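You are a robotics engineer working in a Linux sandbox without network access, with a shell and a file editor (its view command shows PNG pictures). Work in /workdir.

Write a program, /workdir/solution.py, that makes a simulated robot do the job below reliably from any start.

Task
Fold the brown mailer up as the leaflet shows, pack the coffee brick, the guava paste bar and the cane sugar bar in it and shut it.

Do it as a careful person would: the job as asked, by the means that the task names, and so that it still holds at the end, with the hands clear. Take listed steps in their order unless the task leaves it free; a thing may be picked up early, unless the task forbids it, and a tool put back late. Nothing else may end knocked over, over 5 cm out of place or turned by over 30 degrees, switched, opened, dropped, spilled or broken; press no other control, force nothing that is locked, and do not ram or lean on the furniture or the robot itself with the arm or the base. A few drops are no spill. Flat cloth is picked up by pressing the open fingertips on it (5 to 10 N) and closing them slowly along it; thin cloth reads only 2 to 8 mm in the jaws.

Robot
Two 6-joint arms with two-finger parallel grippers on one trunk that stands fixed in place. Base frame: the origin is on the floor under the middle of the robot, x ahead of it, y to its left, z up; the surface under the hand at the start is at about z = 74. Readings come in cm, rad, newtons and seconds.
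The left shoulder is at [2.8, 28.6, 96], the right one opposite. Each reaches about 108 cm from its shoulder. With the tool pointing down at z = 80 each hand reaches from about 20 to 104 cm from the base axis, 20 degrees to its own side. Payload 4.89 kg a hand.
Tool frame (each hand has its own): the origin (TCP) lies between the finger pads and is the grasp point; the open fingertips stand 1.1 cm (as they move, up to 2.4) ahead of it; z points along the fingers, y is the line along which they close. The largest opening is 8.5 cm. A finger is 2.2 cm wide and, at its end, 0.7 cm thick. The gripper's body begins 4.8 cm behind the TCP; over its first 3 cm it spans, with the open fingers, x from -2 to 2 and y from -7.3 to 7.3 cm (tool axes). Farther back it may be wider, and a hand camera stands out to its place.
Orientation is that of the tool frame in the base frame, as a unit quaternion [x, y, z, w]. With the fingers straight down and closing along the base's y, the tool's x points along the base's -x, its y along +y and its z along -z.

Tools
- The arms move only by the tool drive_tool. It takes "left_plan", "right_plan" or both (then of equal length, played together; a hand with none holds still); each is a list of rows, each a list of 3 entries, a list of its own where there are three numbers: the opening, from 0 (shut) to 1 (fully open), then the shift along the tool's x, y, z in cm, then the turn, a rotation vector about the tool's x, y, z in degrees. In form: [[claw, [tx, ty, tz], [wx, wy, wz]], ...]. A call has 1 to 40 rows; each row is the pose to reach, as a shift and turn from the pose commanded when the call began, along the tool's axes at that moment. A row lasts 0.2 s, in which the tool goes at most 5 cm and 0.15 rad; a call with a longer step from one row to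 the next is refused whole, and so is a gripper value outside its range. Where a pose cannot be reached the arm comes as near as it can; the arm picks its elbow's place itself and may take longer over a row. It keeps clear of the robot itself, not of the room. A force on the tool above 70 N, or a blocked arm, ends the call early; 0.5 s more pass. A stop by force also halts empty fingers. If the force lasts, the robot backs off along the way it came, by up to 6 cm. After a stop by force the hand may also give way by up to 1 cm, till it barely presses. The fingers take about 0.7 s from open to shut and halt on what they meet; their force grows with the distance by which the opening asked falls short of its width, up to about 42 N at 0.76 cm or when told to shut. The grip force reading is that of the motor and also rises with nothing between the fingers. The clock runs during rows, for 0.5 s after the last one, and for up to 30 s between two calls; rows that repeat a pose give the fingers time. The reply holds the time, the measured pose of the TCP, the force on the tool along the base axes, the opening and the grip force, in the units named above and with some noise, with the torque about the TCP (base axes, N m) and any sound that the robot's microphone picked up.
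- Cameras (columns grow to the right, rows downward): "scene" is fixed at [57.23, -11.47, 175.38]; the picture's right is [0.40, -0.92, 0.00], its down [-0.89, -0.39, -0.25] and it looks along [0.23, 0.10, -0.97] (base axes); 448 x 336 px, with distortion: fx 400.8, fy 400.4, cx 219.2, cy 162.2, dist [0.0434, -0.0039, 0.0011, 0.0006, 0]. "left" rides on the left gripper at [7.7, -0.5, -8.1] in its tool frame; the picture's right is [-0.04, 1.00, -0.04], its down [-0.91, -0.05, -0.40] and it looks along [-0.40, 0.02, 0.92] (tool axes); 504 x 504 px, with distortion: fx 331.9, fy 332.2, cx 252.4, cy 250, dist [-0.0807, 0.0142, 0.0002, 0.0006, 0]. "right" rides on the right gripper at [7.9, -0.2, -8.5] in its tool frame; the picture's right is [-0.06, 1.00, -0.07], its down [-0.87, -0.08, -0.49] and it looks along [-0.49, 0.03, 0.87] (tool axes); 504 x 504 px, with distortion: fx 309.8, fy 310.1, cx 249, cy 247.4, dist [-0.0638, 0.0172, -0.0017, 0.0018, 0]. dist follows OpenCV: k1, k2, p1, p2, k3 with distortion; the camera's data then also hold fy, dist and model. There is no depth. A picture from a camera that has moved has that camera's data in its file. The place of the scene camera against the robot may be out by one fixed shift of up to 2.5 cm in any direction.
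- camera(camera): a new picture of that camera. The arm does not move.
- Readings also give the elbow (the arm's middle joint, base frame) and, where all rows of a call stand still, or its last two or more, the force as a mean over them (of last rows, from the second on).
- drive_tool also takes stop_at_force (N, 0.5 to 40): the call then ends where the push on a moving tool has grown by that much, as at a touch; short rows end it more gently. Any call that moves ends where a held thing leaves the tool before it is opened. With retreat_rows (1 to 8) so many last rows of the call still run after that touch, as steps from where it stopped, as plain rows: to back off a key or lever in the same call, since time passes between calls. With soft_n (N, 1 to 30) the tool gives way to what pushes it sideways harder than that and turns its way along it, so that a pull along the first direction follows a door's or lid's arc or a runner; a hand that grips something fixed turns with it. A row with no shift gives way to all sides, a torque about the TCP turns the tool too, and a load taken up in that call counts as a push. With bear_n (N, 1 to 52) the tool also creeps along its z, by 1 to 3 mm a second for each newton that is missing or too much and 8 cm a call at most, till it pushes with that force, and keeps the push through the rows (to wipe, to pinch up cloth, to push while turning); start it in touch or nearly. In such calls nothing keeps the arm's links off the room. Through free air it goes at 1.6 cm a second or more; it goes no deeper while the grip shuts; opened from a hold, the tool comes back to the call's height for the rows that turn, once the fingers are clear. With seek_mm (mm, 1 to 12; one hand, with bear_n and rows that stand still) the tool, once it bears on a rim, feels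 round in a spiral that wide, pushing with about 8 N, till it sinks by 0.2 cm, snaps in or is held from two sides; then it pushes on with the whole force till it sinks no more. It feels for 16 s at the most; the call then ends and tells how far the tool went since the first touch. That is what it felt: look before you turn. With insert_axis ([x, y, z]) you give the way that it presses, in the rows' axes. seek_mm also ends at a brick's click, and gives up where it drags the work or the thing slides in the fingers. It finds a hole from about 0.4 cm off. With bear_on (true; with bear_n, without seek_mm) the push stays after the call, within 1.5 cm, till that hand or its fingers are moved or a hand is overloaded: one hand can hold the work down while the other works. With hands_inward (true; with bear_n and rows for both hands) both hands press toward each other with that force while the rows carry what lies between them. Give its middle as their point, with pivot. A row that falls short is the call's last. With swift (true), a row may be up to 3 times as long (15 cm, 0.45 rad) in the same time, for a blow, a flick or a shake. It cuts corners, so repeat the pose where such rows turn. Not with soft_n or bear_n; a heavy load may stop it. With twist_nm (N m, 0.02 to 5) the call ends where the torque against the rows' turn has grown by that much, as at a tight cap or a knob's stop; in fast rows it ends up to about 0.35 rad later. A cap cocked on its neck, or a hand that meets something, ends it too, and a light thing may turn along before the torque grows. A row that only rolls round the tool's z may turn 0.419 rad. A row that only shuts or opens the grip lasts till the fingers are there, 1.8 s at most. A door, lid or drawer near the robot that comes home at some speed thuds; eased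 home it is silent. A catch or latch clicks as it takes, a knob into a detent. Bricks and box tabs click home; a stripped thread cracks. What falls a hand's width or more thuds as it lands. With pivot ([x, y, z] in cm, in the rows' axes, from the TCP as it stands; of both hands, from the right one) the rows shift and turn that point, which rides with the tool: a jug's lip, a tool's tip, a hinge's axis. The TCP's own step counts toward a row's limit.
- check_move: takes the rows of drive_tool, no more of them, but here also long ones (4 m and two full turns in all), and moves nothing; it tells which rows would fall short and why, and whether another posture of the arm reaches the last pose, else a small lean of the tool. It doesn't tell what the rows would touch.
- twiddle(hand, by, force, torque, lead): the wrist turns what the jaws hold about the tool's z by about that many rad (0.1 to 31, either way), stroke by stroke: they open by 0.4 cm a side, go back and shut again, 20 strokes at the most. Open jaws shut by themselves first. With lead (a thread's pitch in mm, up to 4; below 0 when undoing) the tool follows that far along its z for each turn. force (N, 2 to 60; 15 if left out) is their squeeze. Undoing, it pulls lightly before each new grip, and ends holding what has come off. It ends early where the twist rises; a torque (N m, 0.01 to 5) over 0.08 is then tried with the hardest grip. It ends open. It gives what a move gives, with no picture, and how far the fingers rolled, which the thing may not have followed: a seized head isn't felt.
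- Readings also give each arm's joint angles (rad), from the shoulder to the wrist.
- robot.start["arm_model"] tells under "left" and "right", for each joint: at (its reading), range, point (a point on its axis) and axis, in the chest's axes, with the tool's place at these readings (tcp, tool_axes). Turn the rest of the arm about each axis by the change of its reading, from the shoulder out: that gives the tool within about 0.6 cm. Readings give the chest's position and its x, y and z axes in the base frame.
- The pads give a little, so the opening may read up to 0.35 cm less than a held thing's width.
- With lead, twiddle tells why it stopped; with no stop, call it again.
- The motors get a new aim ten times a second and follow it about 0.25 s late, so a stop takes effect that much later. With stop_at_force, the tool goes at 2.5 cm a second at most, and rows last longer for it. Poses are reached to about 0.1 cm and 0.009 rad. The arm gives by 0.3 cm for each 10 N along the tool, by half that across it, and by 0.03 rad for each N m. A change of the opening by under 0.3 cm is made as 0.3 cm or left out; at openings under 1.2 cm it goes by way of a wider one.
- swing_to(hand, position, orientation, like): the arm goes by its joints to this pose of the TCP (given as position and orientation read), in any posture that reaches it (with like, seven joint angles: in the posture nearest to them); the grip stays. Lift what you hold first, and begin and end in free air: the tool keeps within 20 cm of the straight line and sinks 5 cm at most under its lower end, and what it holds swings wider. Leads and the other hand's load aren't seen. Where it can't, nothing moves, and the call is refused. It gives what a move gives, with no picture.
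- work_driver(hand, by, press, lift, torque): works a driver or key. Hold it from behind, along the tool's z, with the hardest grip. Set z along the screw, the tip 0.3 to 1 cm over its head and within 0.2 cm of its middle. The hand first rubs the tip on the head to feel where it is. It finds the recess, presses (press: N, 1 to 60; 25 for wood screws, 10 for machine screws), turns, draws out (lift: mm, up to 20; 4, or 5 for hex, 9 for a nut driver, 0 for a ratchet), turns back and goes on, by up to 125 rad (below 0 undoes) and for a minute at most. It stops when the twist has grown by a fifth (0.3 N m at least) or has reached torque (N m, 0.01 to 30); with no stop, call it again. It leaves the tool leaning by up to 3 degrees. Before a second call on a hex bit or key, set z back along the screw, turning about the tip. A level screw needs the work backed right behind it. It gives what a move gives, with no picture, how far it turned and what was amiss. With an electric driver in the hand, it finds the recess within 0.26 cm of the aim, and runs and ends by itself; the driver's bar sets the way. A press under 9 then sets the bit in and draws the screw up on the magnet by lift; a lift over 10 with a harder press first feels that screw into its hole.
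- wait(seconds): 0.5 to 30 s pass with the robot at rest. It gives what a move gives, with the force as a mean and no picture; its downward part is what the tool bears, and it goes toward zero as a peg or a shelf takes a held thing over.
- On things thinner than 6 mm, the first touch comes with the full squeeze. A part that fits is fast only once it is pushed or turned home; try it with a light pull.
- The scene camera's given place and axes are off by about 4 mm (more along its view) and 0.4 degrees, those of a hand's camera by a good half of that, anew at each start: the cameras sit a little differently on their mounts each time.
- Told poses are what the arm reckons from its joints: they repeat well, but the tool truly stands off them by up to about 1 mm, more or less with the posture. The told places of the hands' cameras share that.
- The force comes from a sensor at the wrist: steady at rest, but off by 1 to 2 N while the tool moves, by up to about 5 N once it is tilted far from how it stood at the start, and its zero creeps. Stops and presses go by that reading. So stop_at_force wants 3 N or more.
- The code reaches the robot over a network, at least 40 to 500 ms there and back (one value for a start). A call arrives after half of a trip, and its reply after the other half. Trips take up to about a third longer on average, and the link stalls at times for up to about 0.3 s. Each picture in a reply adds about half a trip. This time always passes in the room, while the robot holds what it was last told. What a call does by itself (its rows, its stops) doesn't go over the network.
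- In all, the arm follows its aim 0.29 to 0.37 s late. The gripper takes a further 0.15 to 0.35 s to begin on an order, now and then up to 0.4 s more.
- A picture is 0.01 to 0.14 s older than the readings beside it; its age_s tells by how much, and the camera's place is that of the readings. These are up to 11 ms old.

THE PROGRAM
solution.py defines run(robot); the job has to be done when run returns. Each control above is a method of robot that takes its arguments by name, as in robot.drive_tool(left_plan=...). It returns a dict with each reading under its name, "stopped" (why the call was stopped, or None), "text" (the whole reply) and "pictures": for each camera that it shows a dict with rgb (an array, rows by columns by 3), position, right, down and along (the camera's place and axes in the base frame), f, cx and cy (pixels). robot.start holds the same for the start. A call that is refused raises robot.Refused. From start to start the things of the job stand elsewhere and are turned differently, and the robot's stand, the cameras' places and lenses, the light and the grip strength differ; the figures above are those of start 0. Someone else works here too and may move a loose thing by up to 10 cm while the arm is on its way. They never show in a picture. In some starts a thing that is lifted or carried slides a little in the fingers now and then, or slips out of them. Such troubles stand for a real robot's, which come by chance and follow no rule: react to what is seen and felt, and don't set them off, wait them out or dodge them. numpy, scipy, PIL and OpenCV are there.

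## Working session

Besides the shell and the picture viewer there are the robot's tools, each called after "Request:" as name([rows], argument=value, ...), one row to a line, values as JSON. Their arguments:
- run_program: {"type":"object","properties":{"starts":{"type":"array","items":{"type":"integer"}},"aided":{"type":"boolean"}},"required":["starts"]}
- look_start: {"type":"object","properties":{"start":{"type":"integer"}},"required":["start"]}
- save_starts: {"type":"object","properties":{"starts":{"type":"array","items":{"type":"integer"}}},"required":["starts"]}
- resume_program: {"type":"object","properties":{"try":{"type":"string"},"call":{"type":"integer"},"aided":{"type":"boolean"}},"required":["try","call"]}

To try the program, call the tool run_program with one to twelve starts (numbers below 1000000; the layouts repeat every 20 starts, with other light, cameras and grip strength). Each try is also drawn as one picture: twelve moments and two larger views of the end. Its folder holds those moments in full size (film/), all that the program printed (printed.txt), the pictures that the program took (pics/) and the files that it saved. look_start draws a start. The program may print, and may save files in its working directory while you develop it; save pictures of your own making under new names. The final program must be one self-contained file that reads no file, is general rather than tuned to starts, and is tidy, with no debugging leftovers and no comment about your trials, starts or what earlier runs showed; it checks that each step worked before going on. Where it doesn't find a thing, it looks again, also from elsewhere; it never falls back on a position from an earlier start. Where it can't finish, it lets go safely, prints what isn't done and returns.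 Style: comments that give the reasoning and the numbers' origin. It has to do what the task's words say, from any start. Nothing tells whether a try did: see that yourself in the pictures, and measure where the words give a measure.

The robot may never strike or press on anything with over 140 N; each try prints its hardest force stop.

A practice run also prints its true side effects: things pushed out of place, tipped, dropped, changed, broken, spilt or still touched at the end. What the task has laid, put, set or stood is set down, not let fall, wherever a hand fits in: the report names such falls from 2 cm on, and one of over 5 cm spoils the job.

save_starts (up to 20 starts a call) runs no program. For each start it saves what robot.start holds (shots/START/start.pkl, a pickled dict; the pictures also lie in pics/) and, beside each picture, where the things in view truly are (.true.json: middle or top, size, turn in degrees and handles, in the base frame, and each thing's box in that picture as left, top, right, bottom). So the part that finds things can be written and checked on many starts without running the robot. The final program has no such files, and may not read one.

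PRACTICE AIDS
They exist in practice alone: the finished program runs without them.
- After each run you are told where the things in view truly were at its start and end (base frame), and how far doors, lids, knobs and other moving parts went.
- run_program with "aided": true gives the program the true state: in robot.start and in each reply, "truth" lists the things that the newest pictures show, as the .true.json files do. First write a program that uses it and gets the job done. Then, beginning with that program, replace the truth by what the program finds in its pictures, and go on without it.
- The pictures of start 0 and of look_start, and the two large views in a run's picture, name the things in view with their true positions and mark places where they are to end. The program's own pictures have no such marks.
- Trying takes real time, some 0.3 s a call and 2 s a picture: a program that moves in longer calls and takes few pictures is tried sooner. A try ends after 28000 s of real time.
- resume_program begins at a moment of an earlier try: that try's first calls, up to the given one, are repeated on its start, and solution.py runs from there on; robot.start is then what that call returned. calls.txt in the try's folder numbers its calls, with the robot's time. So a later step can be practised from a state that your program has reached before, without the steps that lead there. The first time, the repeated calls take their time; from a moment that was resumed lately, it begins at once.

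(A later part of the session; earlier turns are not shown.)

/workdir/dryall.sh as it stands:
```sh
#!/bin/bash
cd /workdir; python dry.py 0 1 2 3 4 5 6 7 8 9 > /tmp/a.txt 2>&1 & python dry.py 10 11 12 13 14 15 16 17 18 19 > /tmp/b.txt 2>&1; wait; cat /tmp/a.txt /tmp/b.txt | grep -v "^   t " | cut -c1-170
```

```bash
cd /workdir && cat src/a_model.py src/b_arms.py
```

```text
"""Fold a die-cut mailer with two arms, pack three gifts in it and shut it.

Lengths are in cm, angles in degrees, forces in N.

The mailer's frame has its origin on the table under the middle of the base, x along
the base's long side, y toward the lid and z up. The blank is symmetric in x, so every
path is written for a hand on the +x side and mirrored for the other one.

Two traits of the card shape all the moves. A fresh crease is stiff up to about 25
degrees and soft once broken, and it then keeps only about 0.55 of the largest angle
it has seen. So a panel that is to stand square by itself is bent to some 160 degrees.
And the blank weighs next to nothing, so one hand holds it whenever the other pushes.
"""
import contextlib
import copy
import itertools

import cv2
import numpy as np
from scipy.spatial.transform import Rotation

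# ---------------------------------------------------------------------------- geometry

UP = np.array([0.0, 0.0, 1.0])


def vec(*values):
    return np.array(values, float)


def sind(angle):
    return np.sin(np.radians(angle))


def cosd(angle):
    return np.cos(np.radians(angle))


def tand(angle):
    return np.tan(np.radians(angle))


def rot(degrees):
    """Matrix of a rotation vector."""
    return cv2.Rodrigues(np.radians(np.asarray(degrees, float)))[0]


def rx(angle):
    return rot((angle, 0, 0))


def ry(angle):
    return rot((0, angle, 0))


def rz(angle):
    return rot((0, 0, angle))


def wrap(angle, period=360):
    return (angle + period / 2) % period - period / 2


def sweep(first, last, step):
    """Evenly spaced values from first to last, at most step apart."""
    return np.linspace(first, last, int(np.ceil(abs(last - first) / step)) + 1)


# -------------------------------------------------------------------------- the mailer

# The die's measures on the flat blank, as the hand cameras show them.
CARD = 0.3          # thickness; the creases turn about the middle of it
WALL_Y = 5.15       # creases of the front and back walls
SIDE_X = 9.33       # creases of the outer side walls
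FRONT_END = -11.68  # free edge of the front wall
LID_Y = 11.72       # crease between back wall and lid
TUCK_Y = 21.63      # crease between lid and tuck flap
INNER_X = 16.51     # crease between a side wall's narrow top and its inner wall
FLAP_END = 22.8     # free edge of an inner wall
WING_END = 13.8     # free edge of a wing of the lid


def die():
    """Panels, parents first: name -> (parent, point on crease, crease axis, outline).

    Side panels end in '+' or '-'. Outlines run anticlockwise, and a positive fold
    lifts a panel toward the inside of the box.
    """
    def whole(half):
        return half + [(-x, y) for x, y in half[::-1]]

    panels = {
        'base': (None, (0, 0), (1, 0), whole([(SIDE_X, -WALL_Y), (SIDE_X, WALL_Y)])),
        'front': ('base', (0, -WALL_Y), (-1, 0), whole([(9, FRONT_END), (9, -WALL_Y)])),
        'back': ('base', (0, WALL_Y), (1, 0), whole([(9, WALL_Y), (9, LID_Y)])),
        'lid': ('back', (0, LID_Y), (1, 0), whole([(8.22, LID_Y), (8.22, TUCK_Y)])),
        'tuck': ('lid', (0, TUCK_Y), (1, 0), whole(
            [(7.75, TUCK_Y), (7.75, 25.4), (7.5, 26.4), (6.75, 27.17), (5.7, 27.45)])),
    }
    ear = [(9, 5.45), (13.4, 5.5), (13.75, 5.9), (13.75, 9.85), (11.25, 11.25), (9, 11.45)]
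    sides = {
        'outer': ('base', [(SIDE_X, -5.28), (15.84, -5.28), (15.84, 5.28), (SIDE_X, 5.28)]),
        'top': ('outer', [(15.84, -4.87), (INNER_X, -4.87), (INNER_X, 4.87), (15.84, 4.87)]),
        'inner': ('top', [(INNER_X, -4.87), (FLAP_END, -4.55), (FLAP_END, 4.55), (INNER_X, 4.87)]),
        'front ear': ('front', [(x, -y) for x, y in ear[::-1]]),
        'back ear': ('back', ear),
        'wing': ('lid', [(8.22, 11.9), (9.6, 12.2), (10.9, 12.9), (12.2, 14), (WING_END, 16.1),
                         (WING_END, 19), (8.22, 20.9)]),
    }
    for sign, tag in ((1, '+'), (-1, '-')):
        for name, (parent, outline) in sides.items():
            panels[name + tag] = (parent + tag if parent in sides else parent,
                                  (sign * outline[0][0], 0), (0, -sign),
                                  [(sign * x, y) for x, y in outline][::sign])
    return panels


PANELS = die()


def frames(folds):
    """For each panel, the turn and shift that take it from flat to the given folds."""
    placed = {None: (np.eye(3), np.zeros(3))}
    for name, (parent, point, axis, _) in PANELS.items():
        turn, shift = placed[parent]
        angle = folds.get(name, 0)
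        if angle:
            fold, pivot = rot(vec(*axis, 0) * angle), vec(*point, CARD / 2)
            turn, shift = turn @ fold, turn @ (pivot - fold @ pivot) + shift
        placed[name] = (turn, shift)
    return placed


def spot(folds, panel, x, y, depth=0.0):
    """Where the blank's point x, y gets to; depth counts from mid-card to the inside."""
    turn, shift = frames(folds)[panel]
    return turn @ vec(x, y, CARD / 2 + depth) + shift


def off_walls(x, y):
    """How far a point on the table lies from the walls of the folded box."""
    return np.hypot(max(abs(x) - SIDE_X, 0), max(abs(y) - WALL_Y, 0))


def off_lid(x, y):
    """The same from the upright lid with its wings spread."""
    return np.hypot(max(abs(x) - WING_END, 0), y - WALL_Y)


class Mailer:
    """What is known of the mailer: its frame in the base frame and its folds."""

    def __init__(self, origin, yaw, folds=()):
        self.origin = np.array(origin, float)
        self.yaw = yaw
        self.folds = dict.fromkeys(PANELS, 0.0)
        self.folds.update(folds)

    def to_base(self, points):
        return np.asarray(points) @ rz(self.yaw).T + self.origin

    def from_base(self, points):
        return (np.asarray(points) - self.origin) @ rz(self.yaw)

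    def faces_robot(self):
        """True with the front wall toward the robot and the lid away from it."""
        return sind(self.yaw) < 0

    def room(self, points, back):
        """How far points stay off the open blank, which reaches to y = back."""
        x, y, _ = self.from_base(points).T
        flaps = np.maximum(abs(x) - FLAP_END - 1, abs(y) - 5.3)
        return np.minimum(flaps, np.max([abs(x) - 14, -14 - y, y - back], axis=0)).min()


# Each gift's usual length, width and thickness, which may differ by some percent, and
# its log colour as differences, which no camera's colour cast changes: brightness less
# the table's, redness and yellowness less the card's.
GIFTS = {'coffee brick': ((8.2, 5.1, 2.0), (0, -0.27, -0.24)),
         'guava paste bar': ((7.2, 4.1, 1.7), (0.25, 0.64, 0.07)),
         'cane sugar bar': ((6.6, 4.05, 1.7), (0.4, 0.06, 0.62))}


class Gift:
    """A gift: the middle of its underside, the heading and slope of its length, its size."""

    def __init__(self, state):
        self.state, self.name = state, state['gift']
        self.foot, self.yaw = vec(state['x'], state['y'], state['z']), state['yaw']
        self.axes = rz(self.yaw) @ ry(state['slope'])
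        self.size = state['scale'] * vec(*GIFTS[self.name][0])
        self.width = self.size[1]

    def outline(self):
        """The corners and the middles of the sides of its top, in the base frame."""
        ring = [(1, -1), (1, 0), (1, 1), (0, 1), (-1, 1), (-1, 0), (-1, -1), (0, -1)]
        return np.array([(x / 2, y / 2, 1) for x, y in ring]) * self.size @ self.axes.T + self.foot

    def distance(self, point):
        """How far a point on the table lies from the gift."""
        return np.linalg.norm(np.maximum(abs((point - self.foot) @ self.axes) - self.size / 2, 0))

# ---------------------------------------------------------------------------- the arms

OPEN = 8.5
MOST_ROWS = 40
# Fingers down and closing along x, the hand's camera on the front side.
DOWN = np.array([[0.0, -1, 0], [-1, 0, 0], [0, 0, -1]])
# From the arm model: upper arm and forearm add up to 81.7 cm. The elbow stays a little
# bent, and folds by 152 degrees at most, which keeps the wrist off the shoulder.
SHOULDER = {'left': vec(6, 42, 96), 'right': vec(6, -42, 96)}
SHORTEST, LONGEST = 20, 80.3


class Hindered(Exception):
    """A step did not do what it should; the text says what was seen or felt."""


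def tool(lean=0.0, twist=0.0, pitch=0.0):
    """Orientation with the wrist leaning out to the hand's side and pitched to the front.

    A twist of 90 puts the camera on the outer side, one of -90 on the inner side.
    """
    return rx(pitch) @ ry(lean) @ rz(twist) @ DOWN


def ahead(gap):
    """How far the fingertips stand ahead of the TCP: they swing on 5.75 cm links,
    which gives the stated 1.1 cm when open and 2.4 cm when shut."""
    return np.sqrt(5.75 ** 2 - (gap / 2 - 0.55) ** 2) - 3.3


def standoff(turn, normal):
    """Reach of the shut tips along a normal: a block of 2.2 x 1.4 cm, rounded by 0.4 cm."""
    return 0.4 + 0.7 * abs(normal @ turn[:, 0]) + 0.3 * abs(normal @ turn[:, 1])


def contact(folds, panel, x, y, turn, gap=0.0, off=0.0):
    """Waypoint that sets the fingertip on the outside of a panel at the blank's x, y."""
    out = -frames(folds)[panel][0][:, 2]
    centre = spot(folds, panel, x, y, -CARD / 2) + out * (off + standoff(turn, out))
    return centre + 0.4 * turn[:, 2], turn, gap


def legal_steps(first, last):
    """The poses up to last, split so that no row exceeds 5 cm or 8.6 degrees."""
    shift = last[0] - first[0]
    swing = Rotation.from_matrix(first[1].T @ last[1]).as_rotvec(degrees=True)
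    count = int(max(np.linalg.norm(shift) / 4.9, np.linalg.norm(swing) / 8.4)) + 1
    return [(first[0] + shift * part, first[1] @ rot(swing * part), last[2])
            for part in np.arange(1, count + 1) / count]


class Hand:
    """One hand, steered in the mailer's frame, mirrored so that its own side is +x.

    A waypoint is (middle of the fingertips, orientation, gap). Entries that are left
    out or None stay as they are.
    """

    def __init__(self, arms, name):
        self.arms, self.name, self.other = arms, name, None
        self.gap = min(self.width(), OPEN)
        self.tcp, self.axes = self.measured()
        self.leave = None   # while the hand holds the mailer: how to let go of it
        self.bearing = -UP

    @property
    def side(self):
        return 1 if (self.name == 'right') == self.arms.mailer.faces_robot() else -1

    def own(self, panel):
        return panel + ('+' if self.side > 0 else '-')

    def frame(self):
        return rz(self.arms.mailer.yaw) * (self.side, 1, 1)

    def measured(self):
        reading = self.arms.reading
        return (np.array(reading[self.name + '_position']),
                Rotation.from_quat(reading[self.name + '_orientation']).as_matrix())

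    def width(self):
        return self.arms.reading[self.name + '_finger_gap']

    def force(self):
        return np.array(self.arms.reading[self.name + '_ft_force']) @ self.frame()

    def from_base(self, tip, axes):
        frame = self.frame()
        return (tip - self.arms.mailer.origin) @ frame, frame.T @ axes * (1, self.side, 1)

    def to_base(self, tip, turn):
        frame = self.frame()
        return self.arms.mailer.origin + frame @ tip, frame @ turn * (1, self.side, 1)

    def aim(self):
        """Commanded place of the fingertips and orientation."""
        return self.from_base(self.tcp + self.axes[:, 2] * ahead(self.gap), self.axes)

    def tip(self):
        """Measured place of the fingertips."""
        tcp, axes = self.measured()
        return self.from_base(tcp + axes[:, 2] * ahead(self.gap), axes)[0]

    def stretch(self, tip, axes):
        """How far a base-frame pose lies beyond the arm's reach; negative within it.

        The last two axes cross 26 cm behind the tips, 13.4 cm beside the arm's plane
        and 10 cm from the end of the forearm.
        """
        wrist = tip - 26 * axes[:, 2] - SHOULDER[self.name]
        offset = np.sign(SHOULDER[self.name][1]) * np.arcsin(min(1, 13.4 / np.hypot(*wrist[:2])))
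        normal = rz(np.degrees(np.arctan2(wrist[1], wrist[0]) + offset))[:, 1]
        link = np.cross(axes[:, 2], normal)
        end = wrist - 10 * link / np.linalg.norm(link)
        return np.linalg.norm(end - normal * (end @ normal)) - LONGEST

    def eased(self, tip, axes):
        """Lean the wrist toward the shoulder or away from it till the pose is in reach."""
        for _ in range(12):
            excess = self.stretch(tip, axes)
            excess -= np.clip(excess, SHORTEST - LONGEST, 0)
            if abs(excess) < 0.02:
                break
            axis = np.cross(axes[:, 2], tip - SHOULDER[self.name])
            axes = rot(axis / np.linalg.norm(axis) * np.clip(2 * excess, -6, 6)) @ axes
        return axes

    def poses(self, waypoints, speed):
        """Cut a path into one base-frame pose for each row of 0.2 s."""
        (tip, turn), gap = self.aim(), self.gap
        poses = [(self.tcp, self.axes, gap)]
        for waypoint in waypoints:
            goal = [now if new is None else new
                    for now, new in zip((tip, turn, gap), (*waypoint, None, None, None))]
            shift = np.asarray(goal[0], float) - tip
            swing = Rotation.from_matrix(turn.T @ goal[1]).as_rotvec(degrees=True)
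            count = max(1, int(np.ceil(max(np.linalg.norm(shift) / (0.2 * speed),
                                           np.linalg.norm(swing) / 7.4) - 1e-6)))
            for part in np.arange(1, count + 1) / count:
                point, axes = self.to_base(tip + shift * part, turn @ rot(swing * part))
                axes, opening = self.eased(point, axes), gap + (goal[2] - gap) * part
                poses += legal_steps(poses[-1], (point - axes[:, 2] * ahead(opening), axes, opening))
            tip, turn, gap = tip + shift, goal[1], goal[2]
        return poses[1:]

    def row(self, pose):
        tcp, axes, gap = pose
        swing = Rotation.from_matrix(self.axes.T @ axes).as_rotvec(degrees=True)
        return [float(np.clip(gap / OPEN, 0, 1)), ((tcp - self.tcp) @ self.axes).tolist(),
                swing.tolist()]

    def distance(self, pose):
        """How far a pose is from the commanded one, two degrees counting as 1 cm."""
        _, shift, swing = self.row(pose)
        return np.linalg.norm(shift) + np.linalg.norm(swing) / 2

    def go(self, waypoints, speed=15, **options):
        return self.arms.go({self: waypoints}, speed, **options)

    def shift(self, by, speed=15, **options):
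        return self.go([(self.aim()[0] + by,)], speed, **options)

    def set_gap(self, gap):
        """Open or shut with the tips in place, and give the fingers time to get there."""
        self.go([(None, None, part) for part in sweep(self.gap, gap, 1.0)[1:]] or [()], dwell=3)

    def bear(self, force, slant=0):
        """Press down from a little above, and keep pressing after the call."""
        self.bearing = rx(-slant) @ -UP
        axis = (self.frame() @ self.bearing @ self.axes).tolist()
        self.go([()], dwell=6, bear_n=force, insert_axis=axis, bear_on=True)

    def lift_off(self):
        """End a press. The aim lay up to 2 cm under the card, so first the arm relaxes."""
        self.go([(self.aim()[0] - self.bearing * rise,) for rise in (0.3, 0.7, 1.1, 1.5, 2, 2.6, 3.4)])
        self.tcp, self.axes = self.measured()


class Arms:
    """Plays the paths of one or both hands and keeps the newest reading."""

    def __init__(self, robot, mailer):
        self.robot, self.mailer, self.reading = robot, mailer, robot.start
        self.clicks = 0
        self.left, self.right = self.hands = Hand(self, 'left'), Hand(self, 'right')
        self.left.other, self.right.other = self.right, self.left

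    def go(self, paths, speed=15, dwell=0, **options):
        """Move along the waypoints in paths[hand]. True if a touch ended the move."""
        plans = {hand: hand.poses(path, speed) for hand, path in paths.items()}
        count = max(map(len, plans.values())) + dwell
        for plan in plans.values():
            plan += plan[-1:] * (count - len(plan))
        done = 0
        while done < count:
            end = min(count, done + MOST_ROWS)
            rows = {hand.name + '_plan': [hand.row(pose) for pose in plan[done:end]]
                    for hand, plan in plans.items()}
            try:
                self.reading = self.robot.drive_tool(**rows, **options)
            except self.robot.Refused as refusal:
                raise Hindered(f'a move was refused ({refusal})') from None
            stopped, text = self.reading['stopped'], self.reading['text']
            self.clicks += text.count('click')
            for hand, plan in plans.items():
                hand.tcp, hand.axes, hand.gap = plan[end - 1]
            # After a stop, a press or a row that fell short, the aim is where the hand is.
            short = 'out of reach' in text
            for hand in self.hands:
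                if stopped or hand in plans and (short or 'bear_n' in options):
                    hand.tcp, hand.axes = hand.measured()
            if short:
                raise Hindered('a pose was out of reach')
            if stopped and 'left the tool' in stopped:
                # This is also reported when a push ends, so carry on from the nearest
                # row. Steps that carry something check the finger gap themselves.
                done = min(range(done, end), key=lambda row: sum(
                    hand.distance(plan[row]) for hand, plan in plans.items()))
            elif stopped:
                if 'stop_at_force' not in options or 'limit' in stopped or 'blocked' in stopped:
                    raise Hindered(stopped)
                return True
            else:
                done = end
        return False
```

```bash
cd /workdir && cat src/z_dev.py dry.py lg.sh; time ./dryall.sh
```

```text
# ======================= development only =======================
import sys, json, time, traceback, builtins
np.set_printoptions(precision=2, suppress=True, linewidth=200)
def log(*a):
    with open('log.txt','a') as f: builtins.print(*a,file=f)
NAMES={'front':'front wall','back':'back wall','lid':'lid','tuck':'tuck flap'}
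for _t,_w in(('+','right'),('-','left')):
    NAMES.update({'outer'+_t:_w+' outer wall','top'+_t:_w+' wall top','inner'+_t:_w+' inner wall','front ear'+_t:_w+' front ear','back ear'+_t:_w+' back ear','wing'+_t:_w+' lid wing'})
FINE={}
def _where():
    f=sys._getframe(2)
    while f and type(f.f_locals.get('self')).__name__!='Job': f=f.f_back
    return '%s:%d'%(f.f_code.co_name,f.f_lineno-f.f_code.co_firstlineno) if f else '?'
class Spy:
    def __init__(s,robot):
        s.r=robot; s.start=robot.start; s.Refused=robot.Refused; s.n=0; s.T={}; s.fresh=set(); s.pics=[]; s.count={}; s.job=None; s.live={}; s.held={}
        if 'left_position' not in s.start: s.start=s.wait(seconds=0.5)
        s.note(robot.start)
    def note(s,r):
        for t in r.get('truth') or []: s.T[t['name']]=t; s.fresh.add(t['name'])
    def wait(s,**k): s.n+=1; return s.r.wait(**k)
    def camera(s,camera):
        s.n+=1; r=s.r.camera(camera=camera); s.note(r); k=s.count[camera]=s.count.get(camera,0)+1; s.pics.append((camera,k)); return r
    def drive_tool(s,**k):
        s.n+=1; r=s.r.drive_tool(**k); a=s.job.arms; a.reading=r; o=[]
        for h in a.hands:
            if h.name+'_plan' in k or h.leave:
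                tcp,ax=h.measured(); t=h.from_base(tcp+ax[:,2]*ahead(min(h.width(),8.5)),ax)[0]; f=h.force()
                old=s.held.get(h.name); mv=h.name+'_plan' in k
                if mv or old is None or abs(old-f).max()>3: o.append('%s %.2f %.2f %.2f F%.0f %.0f %.0f g%.2f'%(h.name[0] if mv else '('+h.name[0],*t,*(f.round()+0),h.width())); s.held[h.name]=f
        x=[('LEFT' if 'left the tool' in l else 'TOUCH' if 'changed by as much' in l else l[:110]) for l in r['text'].split('\n') if not l.startswith(('stops so far','t:','left_','right_','chest','left joints','right joints'))]
        T={t['name']:t for t in r.get('truth') or []}
        for key,v in NAMES.items():
            t=T.get('brown mailer '+v)
            if t and abs(t['now']-s.live.get(key,0))>2: s.live[key]=t['now']; o.append('%s=%.0f'%(_short(key),t['now']))
        t=T.get('brown mailer')
        if t:
            p=np.r_[a.mailer.from_base(t['centre'])[:2],wrap(t['yaw']-a.mailer.yaw)/4,t['tilt']/6]
            if abs(p-s.live.get('p',p*0)).max()>.3 and abs(p).max()>.3 and s.n>2: o.append('M %.1f %.1f y%.0f t%.0f'%(*p[:2],p[2]*4,p[3]*6)); s.live['p']=p
        log(' ',s.n,_where(),*o,*(['!!']+x if x else []))
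        return r
    def truth(s):
        o={}
        if 'brown mailer' in s.fresh:
            m=s.T['brown mailer']; yaw=m['yaw']; num=den=0
            for n,p in {'left outer wall':(-9.33,0),'right outer wall':(9.33,0),'front wall':(0,-5.15),'back wall':(0,5.15)}.items():
                n='brown mailer '+n
                if n in s.fresh:
                    q=(rz(-yaw)@(np.array(s.T[n]['pivot'])-m['centre']))[:2]; num+=p[0]*q[1]-p[1]*q[0]; den+=p[0]**2+p[1]**2
            o=dict(origin=[*m['centre'][:2],m['centre'][2]-.15],yaw=yaw+(np.clip(np.degrees(num/den),-.5,.5) if den else 0),tilt=m['tilt'])
        o['folds']={k:s.T['brown mailer '+v]['now'] for k,v in NAMES.items() if 'brown mailer '+v in s.fresh}
        o['gifts']={n:{k:s.T[n][k] for k in('centre','yaw','size','tilt')} for n in GIFTS if n in s.fresh}
        return o
    def record(s,kind,before,**k):
        a=s.job.arms; t=s.truth()
        d=dict(kind=kind,n=s.n,where=_where(),pics=s.pics,truth=t,before=before,reading={q:v for q,v in a.reading.items() if q.startswith(('left_','right_','chest'))},**k)
        with open('looks.txt','a') as f: f.write(json.dumps(d,default=lambda x:np.asarray(x).tolist())+'\n')
        s.pics=[]; s.fresh=set(); return t
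def _state(m): return dict(origin=m.origin.tolist(),yaw=float(m.yaw),folds=dict(m.folds))
def _short(k): return ''.join(w[0] if ' ' in k and i==0 else w for i,w in enumerate(k.split()))
RealEyes=Eyes
class Eyes(RealEyes):
    seen={}
    def adopt(s,views,state,slack,least,folds=()):
        b=_state(s.mailer); ok=RealEyes.adopt(s,views,state,slack,least,folds); kind=sys._getframe(1).f_code.co_name
        t=s.robot.record({'find_mailer':'blank'}.get(kind,kind),b,expected=dict(folds)); m=Mailer((state['x'],state['y'],state['z']),state['yaw']); o=''
        mv=np.r_[m.from_base(b['origin'])[:2],wrap(b['yaw']-m.yaw)/4]
        if 'origin' in t: o='err %.2f %.2f %.2f y%.1f'%(*-m.from_base(t['origin']),wrap(m.yaw-t['yaw']))+(' tilt %g'%t['tilt'] if t['tilt'] else '')
        show={k:v for k,v in t['folds'].items() if k not in folds and abs(v-s.seen.get(k,0))>2.5}; s.seen.update(show)
        log(' L',s.robot.n,_where(),'s%.2f'%score(views,mailer_shape,state,slack)[1],'' if ok else 'LOST',o,'moved %.1f %.1f %.0f'%tuple(-mv*(1,1,4)) if abs(mv).max()>.3 else '',*['%s %.0f/%.0f'%(_short(k),state[k],t['folds'].get(k,np.nan)) for k in folds],*['%s=%.0f'%(_short(k),v) for k,v in show.items()])
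        return ok
    def tell(s,g,name,kind):
        t=s.robot.T.get(name); s.robot.record(kind,_state(s.mailer),name=name)
        log(' G',s.robot.n,_where(),name[:6],*([s.mailer.from_base(t['centre']).round(1),'tilt',t['tilt']] if t else []),'NONE' if not g else 'err %.2f %.2f %.2f y%.0f w%.2f sl%.0f'%(*(g.foot+g.axes[:,2]*g.size[2]/2-t['centre'])@rz(g.yaw),wrap(g.yaw-t['yaw'],180),g.width-t['size'][1],g.state['slope']) if t else g.foot); return g
    def find_gift(s,views,name,centre,reach): return s.tell(RealEyes.find_gift(s,views,name,centre,reach),name,'check' if reach<20 else 'gift')
    def held_gift(s,h,g): return s.tell(RealEyes.held_gift(s,h,g),g.name,'held')
def print(*a): log('PRINT',*a); builtins.print(str(a[0])[:110])
RealJob,real_run=Job,run
def Job(spy):
    job=spy.job=RealJob(spy); go,attempt=job.arms.go,job.attempt
    def fine(*a,**k):
        globals()['MOST_ROWS']=FINE.get(_where().split(':')[0],40); return go(*a,**k)
    def att(step,*a):
        log('STEP',spy.n,step.__name__,*[getattr(x,'name',x) for x in a],'t=%.0f'%job.arms.reading['t']); return attempt(step,*a)
    job.arms.go,job.attempt=fine,att; return job
def run(robot): real_run(Spy(robot))
"""offline kinematic dry run: python dry.py [layouts] ; env V=1 for card clearance"""
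import os; os.environ['OMP_NUM_THREADS']=os.environ['OPENBLAS_NUM_THREADS']='1'
import sys,os,pickle,numpy as np,cv2
from scipy.spatial.transform import Rotation
from tab import truth
import geo
G={}
exec(''.join(open('src/'+f).read() for f in('a_model.py','b_arms.py','d_job.py')),G)
Q0={h:np.array(geo.AM[h]['at']) for h in geo.HANDS}
def segd(a,b,c,d):
    t=np.linspace(0,1,7)[:,None]; P=a+(b-a)*t; v=d-c; u=np.clip((P-c)@v/(v@v+1e-9),0,1)[:,None]
    return np.linalg.norm(P-c-u*v,axis=1).min()
def caps(h,q,gap):
    p,R,ax,pt=geo.fk(h,q); z=R[:,2]; w=p-24.2*z; u=lambda v:v/np.linalg.norm(v)
    y=R[:,1]*(gap/2+1.2)
    return {'fore':(pt[3],pt[4],4.5),'w1':(pt[4]-2*u(pt[5]-pt[4]),pt[5],4.2),'w2':(pt[5]-2*u(w-pt[5]),w,4.2),'w3':(w-2*z,p-10*z,4.0),
      'cam':(p+R@[7.9,0,-9.5],p+R@[4,0,-12],2.2),'link':(p-4*z-y,p-4*z+y,1.6)}
def span(h,p,R):
    sg=1 if h=='left' else -1; w=p-24.2*R[:,2]-[6,42*sg,96]; a=np.arctan2(w[1],w[0])+sg*np.arcsin(13.4/np.hypot(*w[:2]))
    n=np.array([-np.sin(a),np.cos(a),0]); d=np.cross(R[:,2],n); d/=np.linalg.norm(d); v=w-10*d
    return np.linalg.norm(v-n*(v@n))
class Fake:
    class Refused(Exception): pass
    def __init__(s,i,z):
        s.start=pickle.load(open(f'shots/{i}/start.pkl','rb')); s.r=dict(s.start); s.z=z; s.t=0; s.calls=0
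        s.q={h:np.array(s.r[h+'_joint angles']) for h in geo.HANDS}; s.g={h:8.5 for h in geo.HANDS}; s.stat={}; s.held=.3; s.gone=set()
    def note(s,k,v,x=''):
        if v<s.stat.get(k,(1e9,))[0]: s.stat[k]=(v,x,sys._getframe().f_back.f_locals.get('line'))
    def wait(s,seconds): return s.r
    def drive_tool(s,**kw):
        P={h:kw[h+'_plan'] for h in geo.HANDS if h+'_plan' in kw}; s.calls+=1
        f=sys._getframe()
        while f.f_locals.get('self').__class__.__name__!='Job': f=f.f_back
        line='%s:%d'%(f.f_code.co_name,f.f_lineno-f.f_code.co_firstlineno)
        B={h:(np.array(s.r[h+'_position']),Rotation.from_quat(s.r[h+'_orientation']).as_matrix()) for h in P}; n=len(next(iter(P.values()))); s.t+=n*.2+.9
        for k in range(n):
            for h in P:
                c,t,w=P[h][k]; p=B[h][0]+B[h][1]@t; R=B[h][1]@Rotation.from_rotvec(w,degrees=True).as_matrix()
                s.note('step',5-np.linalg.norm(p-s.r[h+'_position']))
                s.r[h+'_position']=p; s.r[h+'_orientation']=Rotation.from_matrix(R).as_quat(); s.g[h]=c*8.5; s.r[h+'_finger_gap']=max(c*8.5,.9 if 'roll' in line else s.held)
                d=span(h,p,R); s.note('far',81.7-d,h[0])
                if d>81.3: continue
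                q,e,pt=geo.ik(h,p,R,s.q[h]); s.note('dq',25-np.degrees(abs(q-s.q[h]).max()),h); s.q[h]=q if e<8 else s.q[h]
                lo,hi=np.array(geo.AM[h]['range']).T; m=np.degrees(np.minimum(q-lo,hi-q)); m[2]=99
                s.note('reach',-e,h); s.note('joint',m.min(),h[0]+str(m.argmin())); s.note('table',min(pt[4,2],pt[5,2])-s.z-6,h)
                if p[2]-s.z<9 and not line.startswith(('close_in','carry','pack')):
                    W=None
                    for gn,g in s.job.gifts.items():
                        if gn in s.gone or np.linalg.norm(g.foot-p)>20: continue
                        if W is None: W=np.vstack([v for n,v in geo.samples(round(c,1)).items() if n[:2]!='wr'])@R.T+p; W=W[W[:,2]<s.z+3.5]
                        if len(W): L=(W-g.foot)@geo.rz(g.yaw); s.note('gift',np.max([abs(L[:,0])-g.size[0]/2,abs(L[:,1])-g.size[1]/2,L[:,2]-g.size[2]],0).min(),gn[:4])
                if os.environ.get('V'):
                    M=s.job.mailer; F={k.replace('front ','f').replace('back ','b').replace('+','R').replace('-','L'):v for k,v in M.folds.items()}
                    Rm=geo.rz(-M.yaw)@R; x=geo.clear((M.from_base(p)+Rm[:,2]*geo.ahead(c),Rm,c),F,0.4)
                    if x and (line,h) not in s.seen: s.seen.add((line,h)); print('      ',line,h[0],'%d/%d'%(k+1,n),x[:70])
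            C=[caps(h,s.q[h],s.g[h]) for h in geo.HANDS]
            if np.linalg.norm(C[0]['w3'][0]-C[1]['w3'][0])<45:
                for a,A in C[0].items():
                    for b,Bq in C[1].items(): s.note('arms',segd(A[0],A[1],Bq[0],Bq[1])-A[2]-Bq[2],a+'/'+b)
        s.r['text']=''; s.r['stopped']=None; return dict(s.r)
class Gift: pass
class Eyes:
    def __init__(s,robot,arms,mailer): s.m=mailer; s.robot=robot; s.arms=arms; s.card={}
    def find_mailer(s,v):
        if not s.card: t=T['brown mailer']; s.m.origin=np.array(t['centre'])-[0,0,.15]; s.m.yaw=t['yaw']
        return True
    def view(s,n): pass
    def calibrate(s,*v): s.card={1:1}
    def look(s,e={}): s.m.folds.update(e); s.arms.clicks+=1
    def find_gift(s,v,n,c,reach):
        if n not in T: return None
        t=T[n]; g=G['Gift'](dict(gift=n,x=t['centre'][0],y=t['centre'][1],z=s.m.origin[2],yaw=t['yaw'],slope=0,scale=t['size'][1]/G['GIFTS'][n][0][1]))
        if reach<20: s.robot.held=g.width; s.robot.gone.add(n)
        return g
    def held_gift(s,h,g): return g
E=[0,'']; _e=G['Hand'].eased
def eased(s,t,R):
    Q=_e(s,t,R); a=np.degrees(np.arccos(min(1,Q[:,2]@R[:,2])))
    if a>E[0]:
        f=sys._getframe()
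        while f.f_locals.get('self').__class__.__name__!='Job': f=f.f_back
        E[:]=a,'%s %s:%d'%(s.name,f.f_code.co_name,f.f_lineno-f.f_code.co_firstlineno)
    return Q
G['Hand'].eased=eased
G['Eyes']=Eyes; J=G['Job']; J.press=lambda s,h,*a:setattr(h,'leave',s.leave_press); J.nestle=lambda s,h:h.shift([0,.7,-.3])
exec(open('dry_extra.py').read()) if os.path.exists('dry_extra.py') else 0
for i in [int(a) for a in sys.argv[1:]] or range(20):
    T=truth(i)
    for j in(i+20,i+40):
        if os.path.exists(f'shots/{j}'): T={**truth(j),**T}
    r=Fake(i,T['brown mailer']['centre'][2]); job=r.job=J(r); print('==',i,T['brown mailer']['centre'][:2],T['brown mailer']['yaw'])
    for st,*a in job.steps():
        if isinstance(st,str): st,*a=a
        r.stat={}; r.held=.3; r.seen=set(); st(*a)
        lim=dict(far=.5,reach=-.1,joint=7,table=2,arms=2,dq=-10,step=0.05,gift=.3)
        bad=['%s %.1f %s %s'%(k,*v) for k,v in r.stat.items() if v[0]<lim[k]]
        if st.__name__=='turn_round': bad.append(str((job.mailer.origin.round(),job.mailer.yaw)))
        if E[0]>4: bad.append('ease %.0f %s'%tuple(E))
        E[0]=0
        if bad or os.environ.get('V'): print('  ',st.__name__,*[getattr(x,'name',x) for x in a],'|',' | '.join(bad))
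    print('   t %.0f calls %d'%(r.t,r.calls))
#!/bin/bash
# lg.sh RUN_START FROM_PATTERN [N]  : log from first match on
f=$(ls -d /workdir/runs/${1/_/_start})/log.txt; grep -m1 -A${3:-40} -- "$2" $f | grep -v "rest:4\|stand_clear" | sed 's/ g0.00//g; s/\(\.[0-9]\)0\b/\1/g' | cut -c1-${W:-170}
== 0 [72.2, 4.4] 93.0
   turn_round | (array([72.,  4., 74.]), -95)
   pack coffee brick -1 | ease 9 right close_in:15
== 1 [70.7, -12.6] 66.0
   turn_round | (array([ 71., -13.,  74.]), -90)
== 2 [59.9, -13.2] -90.0
   turn_round | (array([ 60., -13.,  75.]), -90.0)
== 3 [76.0, 3.3] -107.0
   turn_round | (array([76.,  3., 73.]), -107.0)
== 4 [54.1, -19.0] -92.0
   turn_round | (array([ 54., -19.,  74.]), -92.0)
== 5 [63.3, 1.0] -110.0
   turn_round | (array([63.,  1., 75.]), -110.0)
   fold_ear right back | gift 0.0 coff fold_ear:19
== 6 [61.7, -0.2] -78.0
   turn_round | (array([62., -0., 73.]), -78.0)
   fold_ear left back | gift 0.3 coff fold_ear:19
== 7 [69.3, -12.7] 112.0
   turn_round | (array([ 69., -13.,  74.]), -90)
== 8 [57.6, -8.5] -108.0
   turn_round | (array([58., -8., 75.]), -108.0)
   fold_ear right front | ease 5 right fold_ear:18
== 9 [81.4, 0.7] 93.0
   turn_round | (array([81.,  1., 74.]), -90) | ease 12 left turn_round:26
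   shut_lid | ease 12 left shut_lid:23
== 10 [67.2, -2.5] -106.0
   turn_round | (array([67., -2., 74.]), -106.0)
== 11 [61.2, 0.7] -112.0
   turn_round | (array([61.,  1., 73.]), -112.0)
   fold_ear left front | gift 0.1 cane fold_ear:19
   fold_side right | gift 0.1 coff lift_flap:21
== 12 [63.9, -5.4] -62.0
   turn_round | (array([64., -5., 74.]), -62.0)
== 13 [69.3, -15.3] -135.0
   survey | ease 15 left survey:8
   turn_round | (array([ 69., -15.,  75.]), -90) | ease 7 left leave_press:3
== 14 [68.0, 2.1] -95.0
   turn_round | (array([68.,  2., 73.]), -95.0)
== 15 [67.2, 14.1] -109.0
   raise_back | gift 0.2 coff reach_under_lid:16
   turn_round | (array([67., 14., 73.]), -109.0)
   pack coffee brick -1 | ease 9 right close_in:15
== 16 [70.1, 9.6] -73.0
   turn_round | (array([70., 10., 73.]), -73.0)
== 17 [58.0, -13.9] -82.0
   raise_back | ease 12 right reach_under_lid:8
   turn_round | (array([ 58., -14.,  74.]), -82.0)
   raise_front | ease 10 right raise_front:16
== 18 [63.3, 7.0] -72.0
   turn_round | (array([63.,  7., 75.]), -72.0)
== 19 [75.8, 18.9] -96.0
   turn_round | (array([69., 16., 75.]), -96.0)
   fold_ear left front | gift 0.1 guav fold_ear:19
   pack coffee brick -1 | ease 8 right close_in:15
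   pack cane sugar bar 0 | ease 8 right close_in:15
real	0m36.924s
user	1m11.259s
sys	0m0.287s
```

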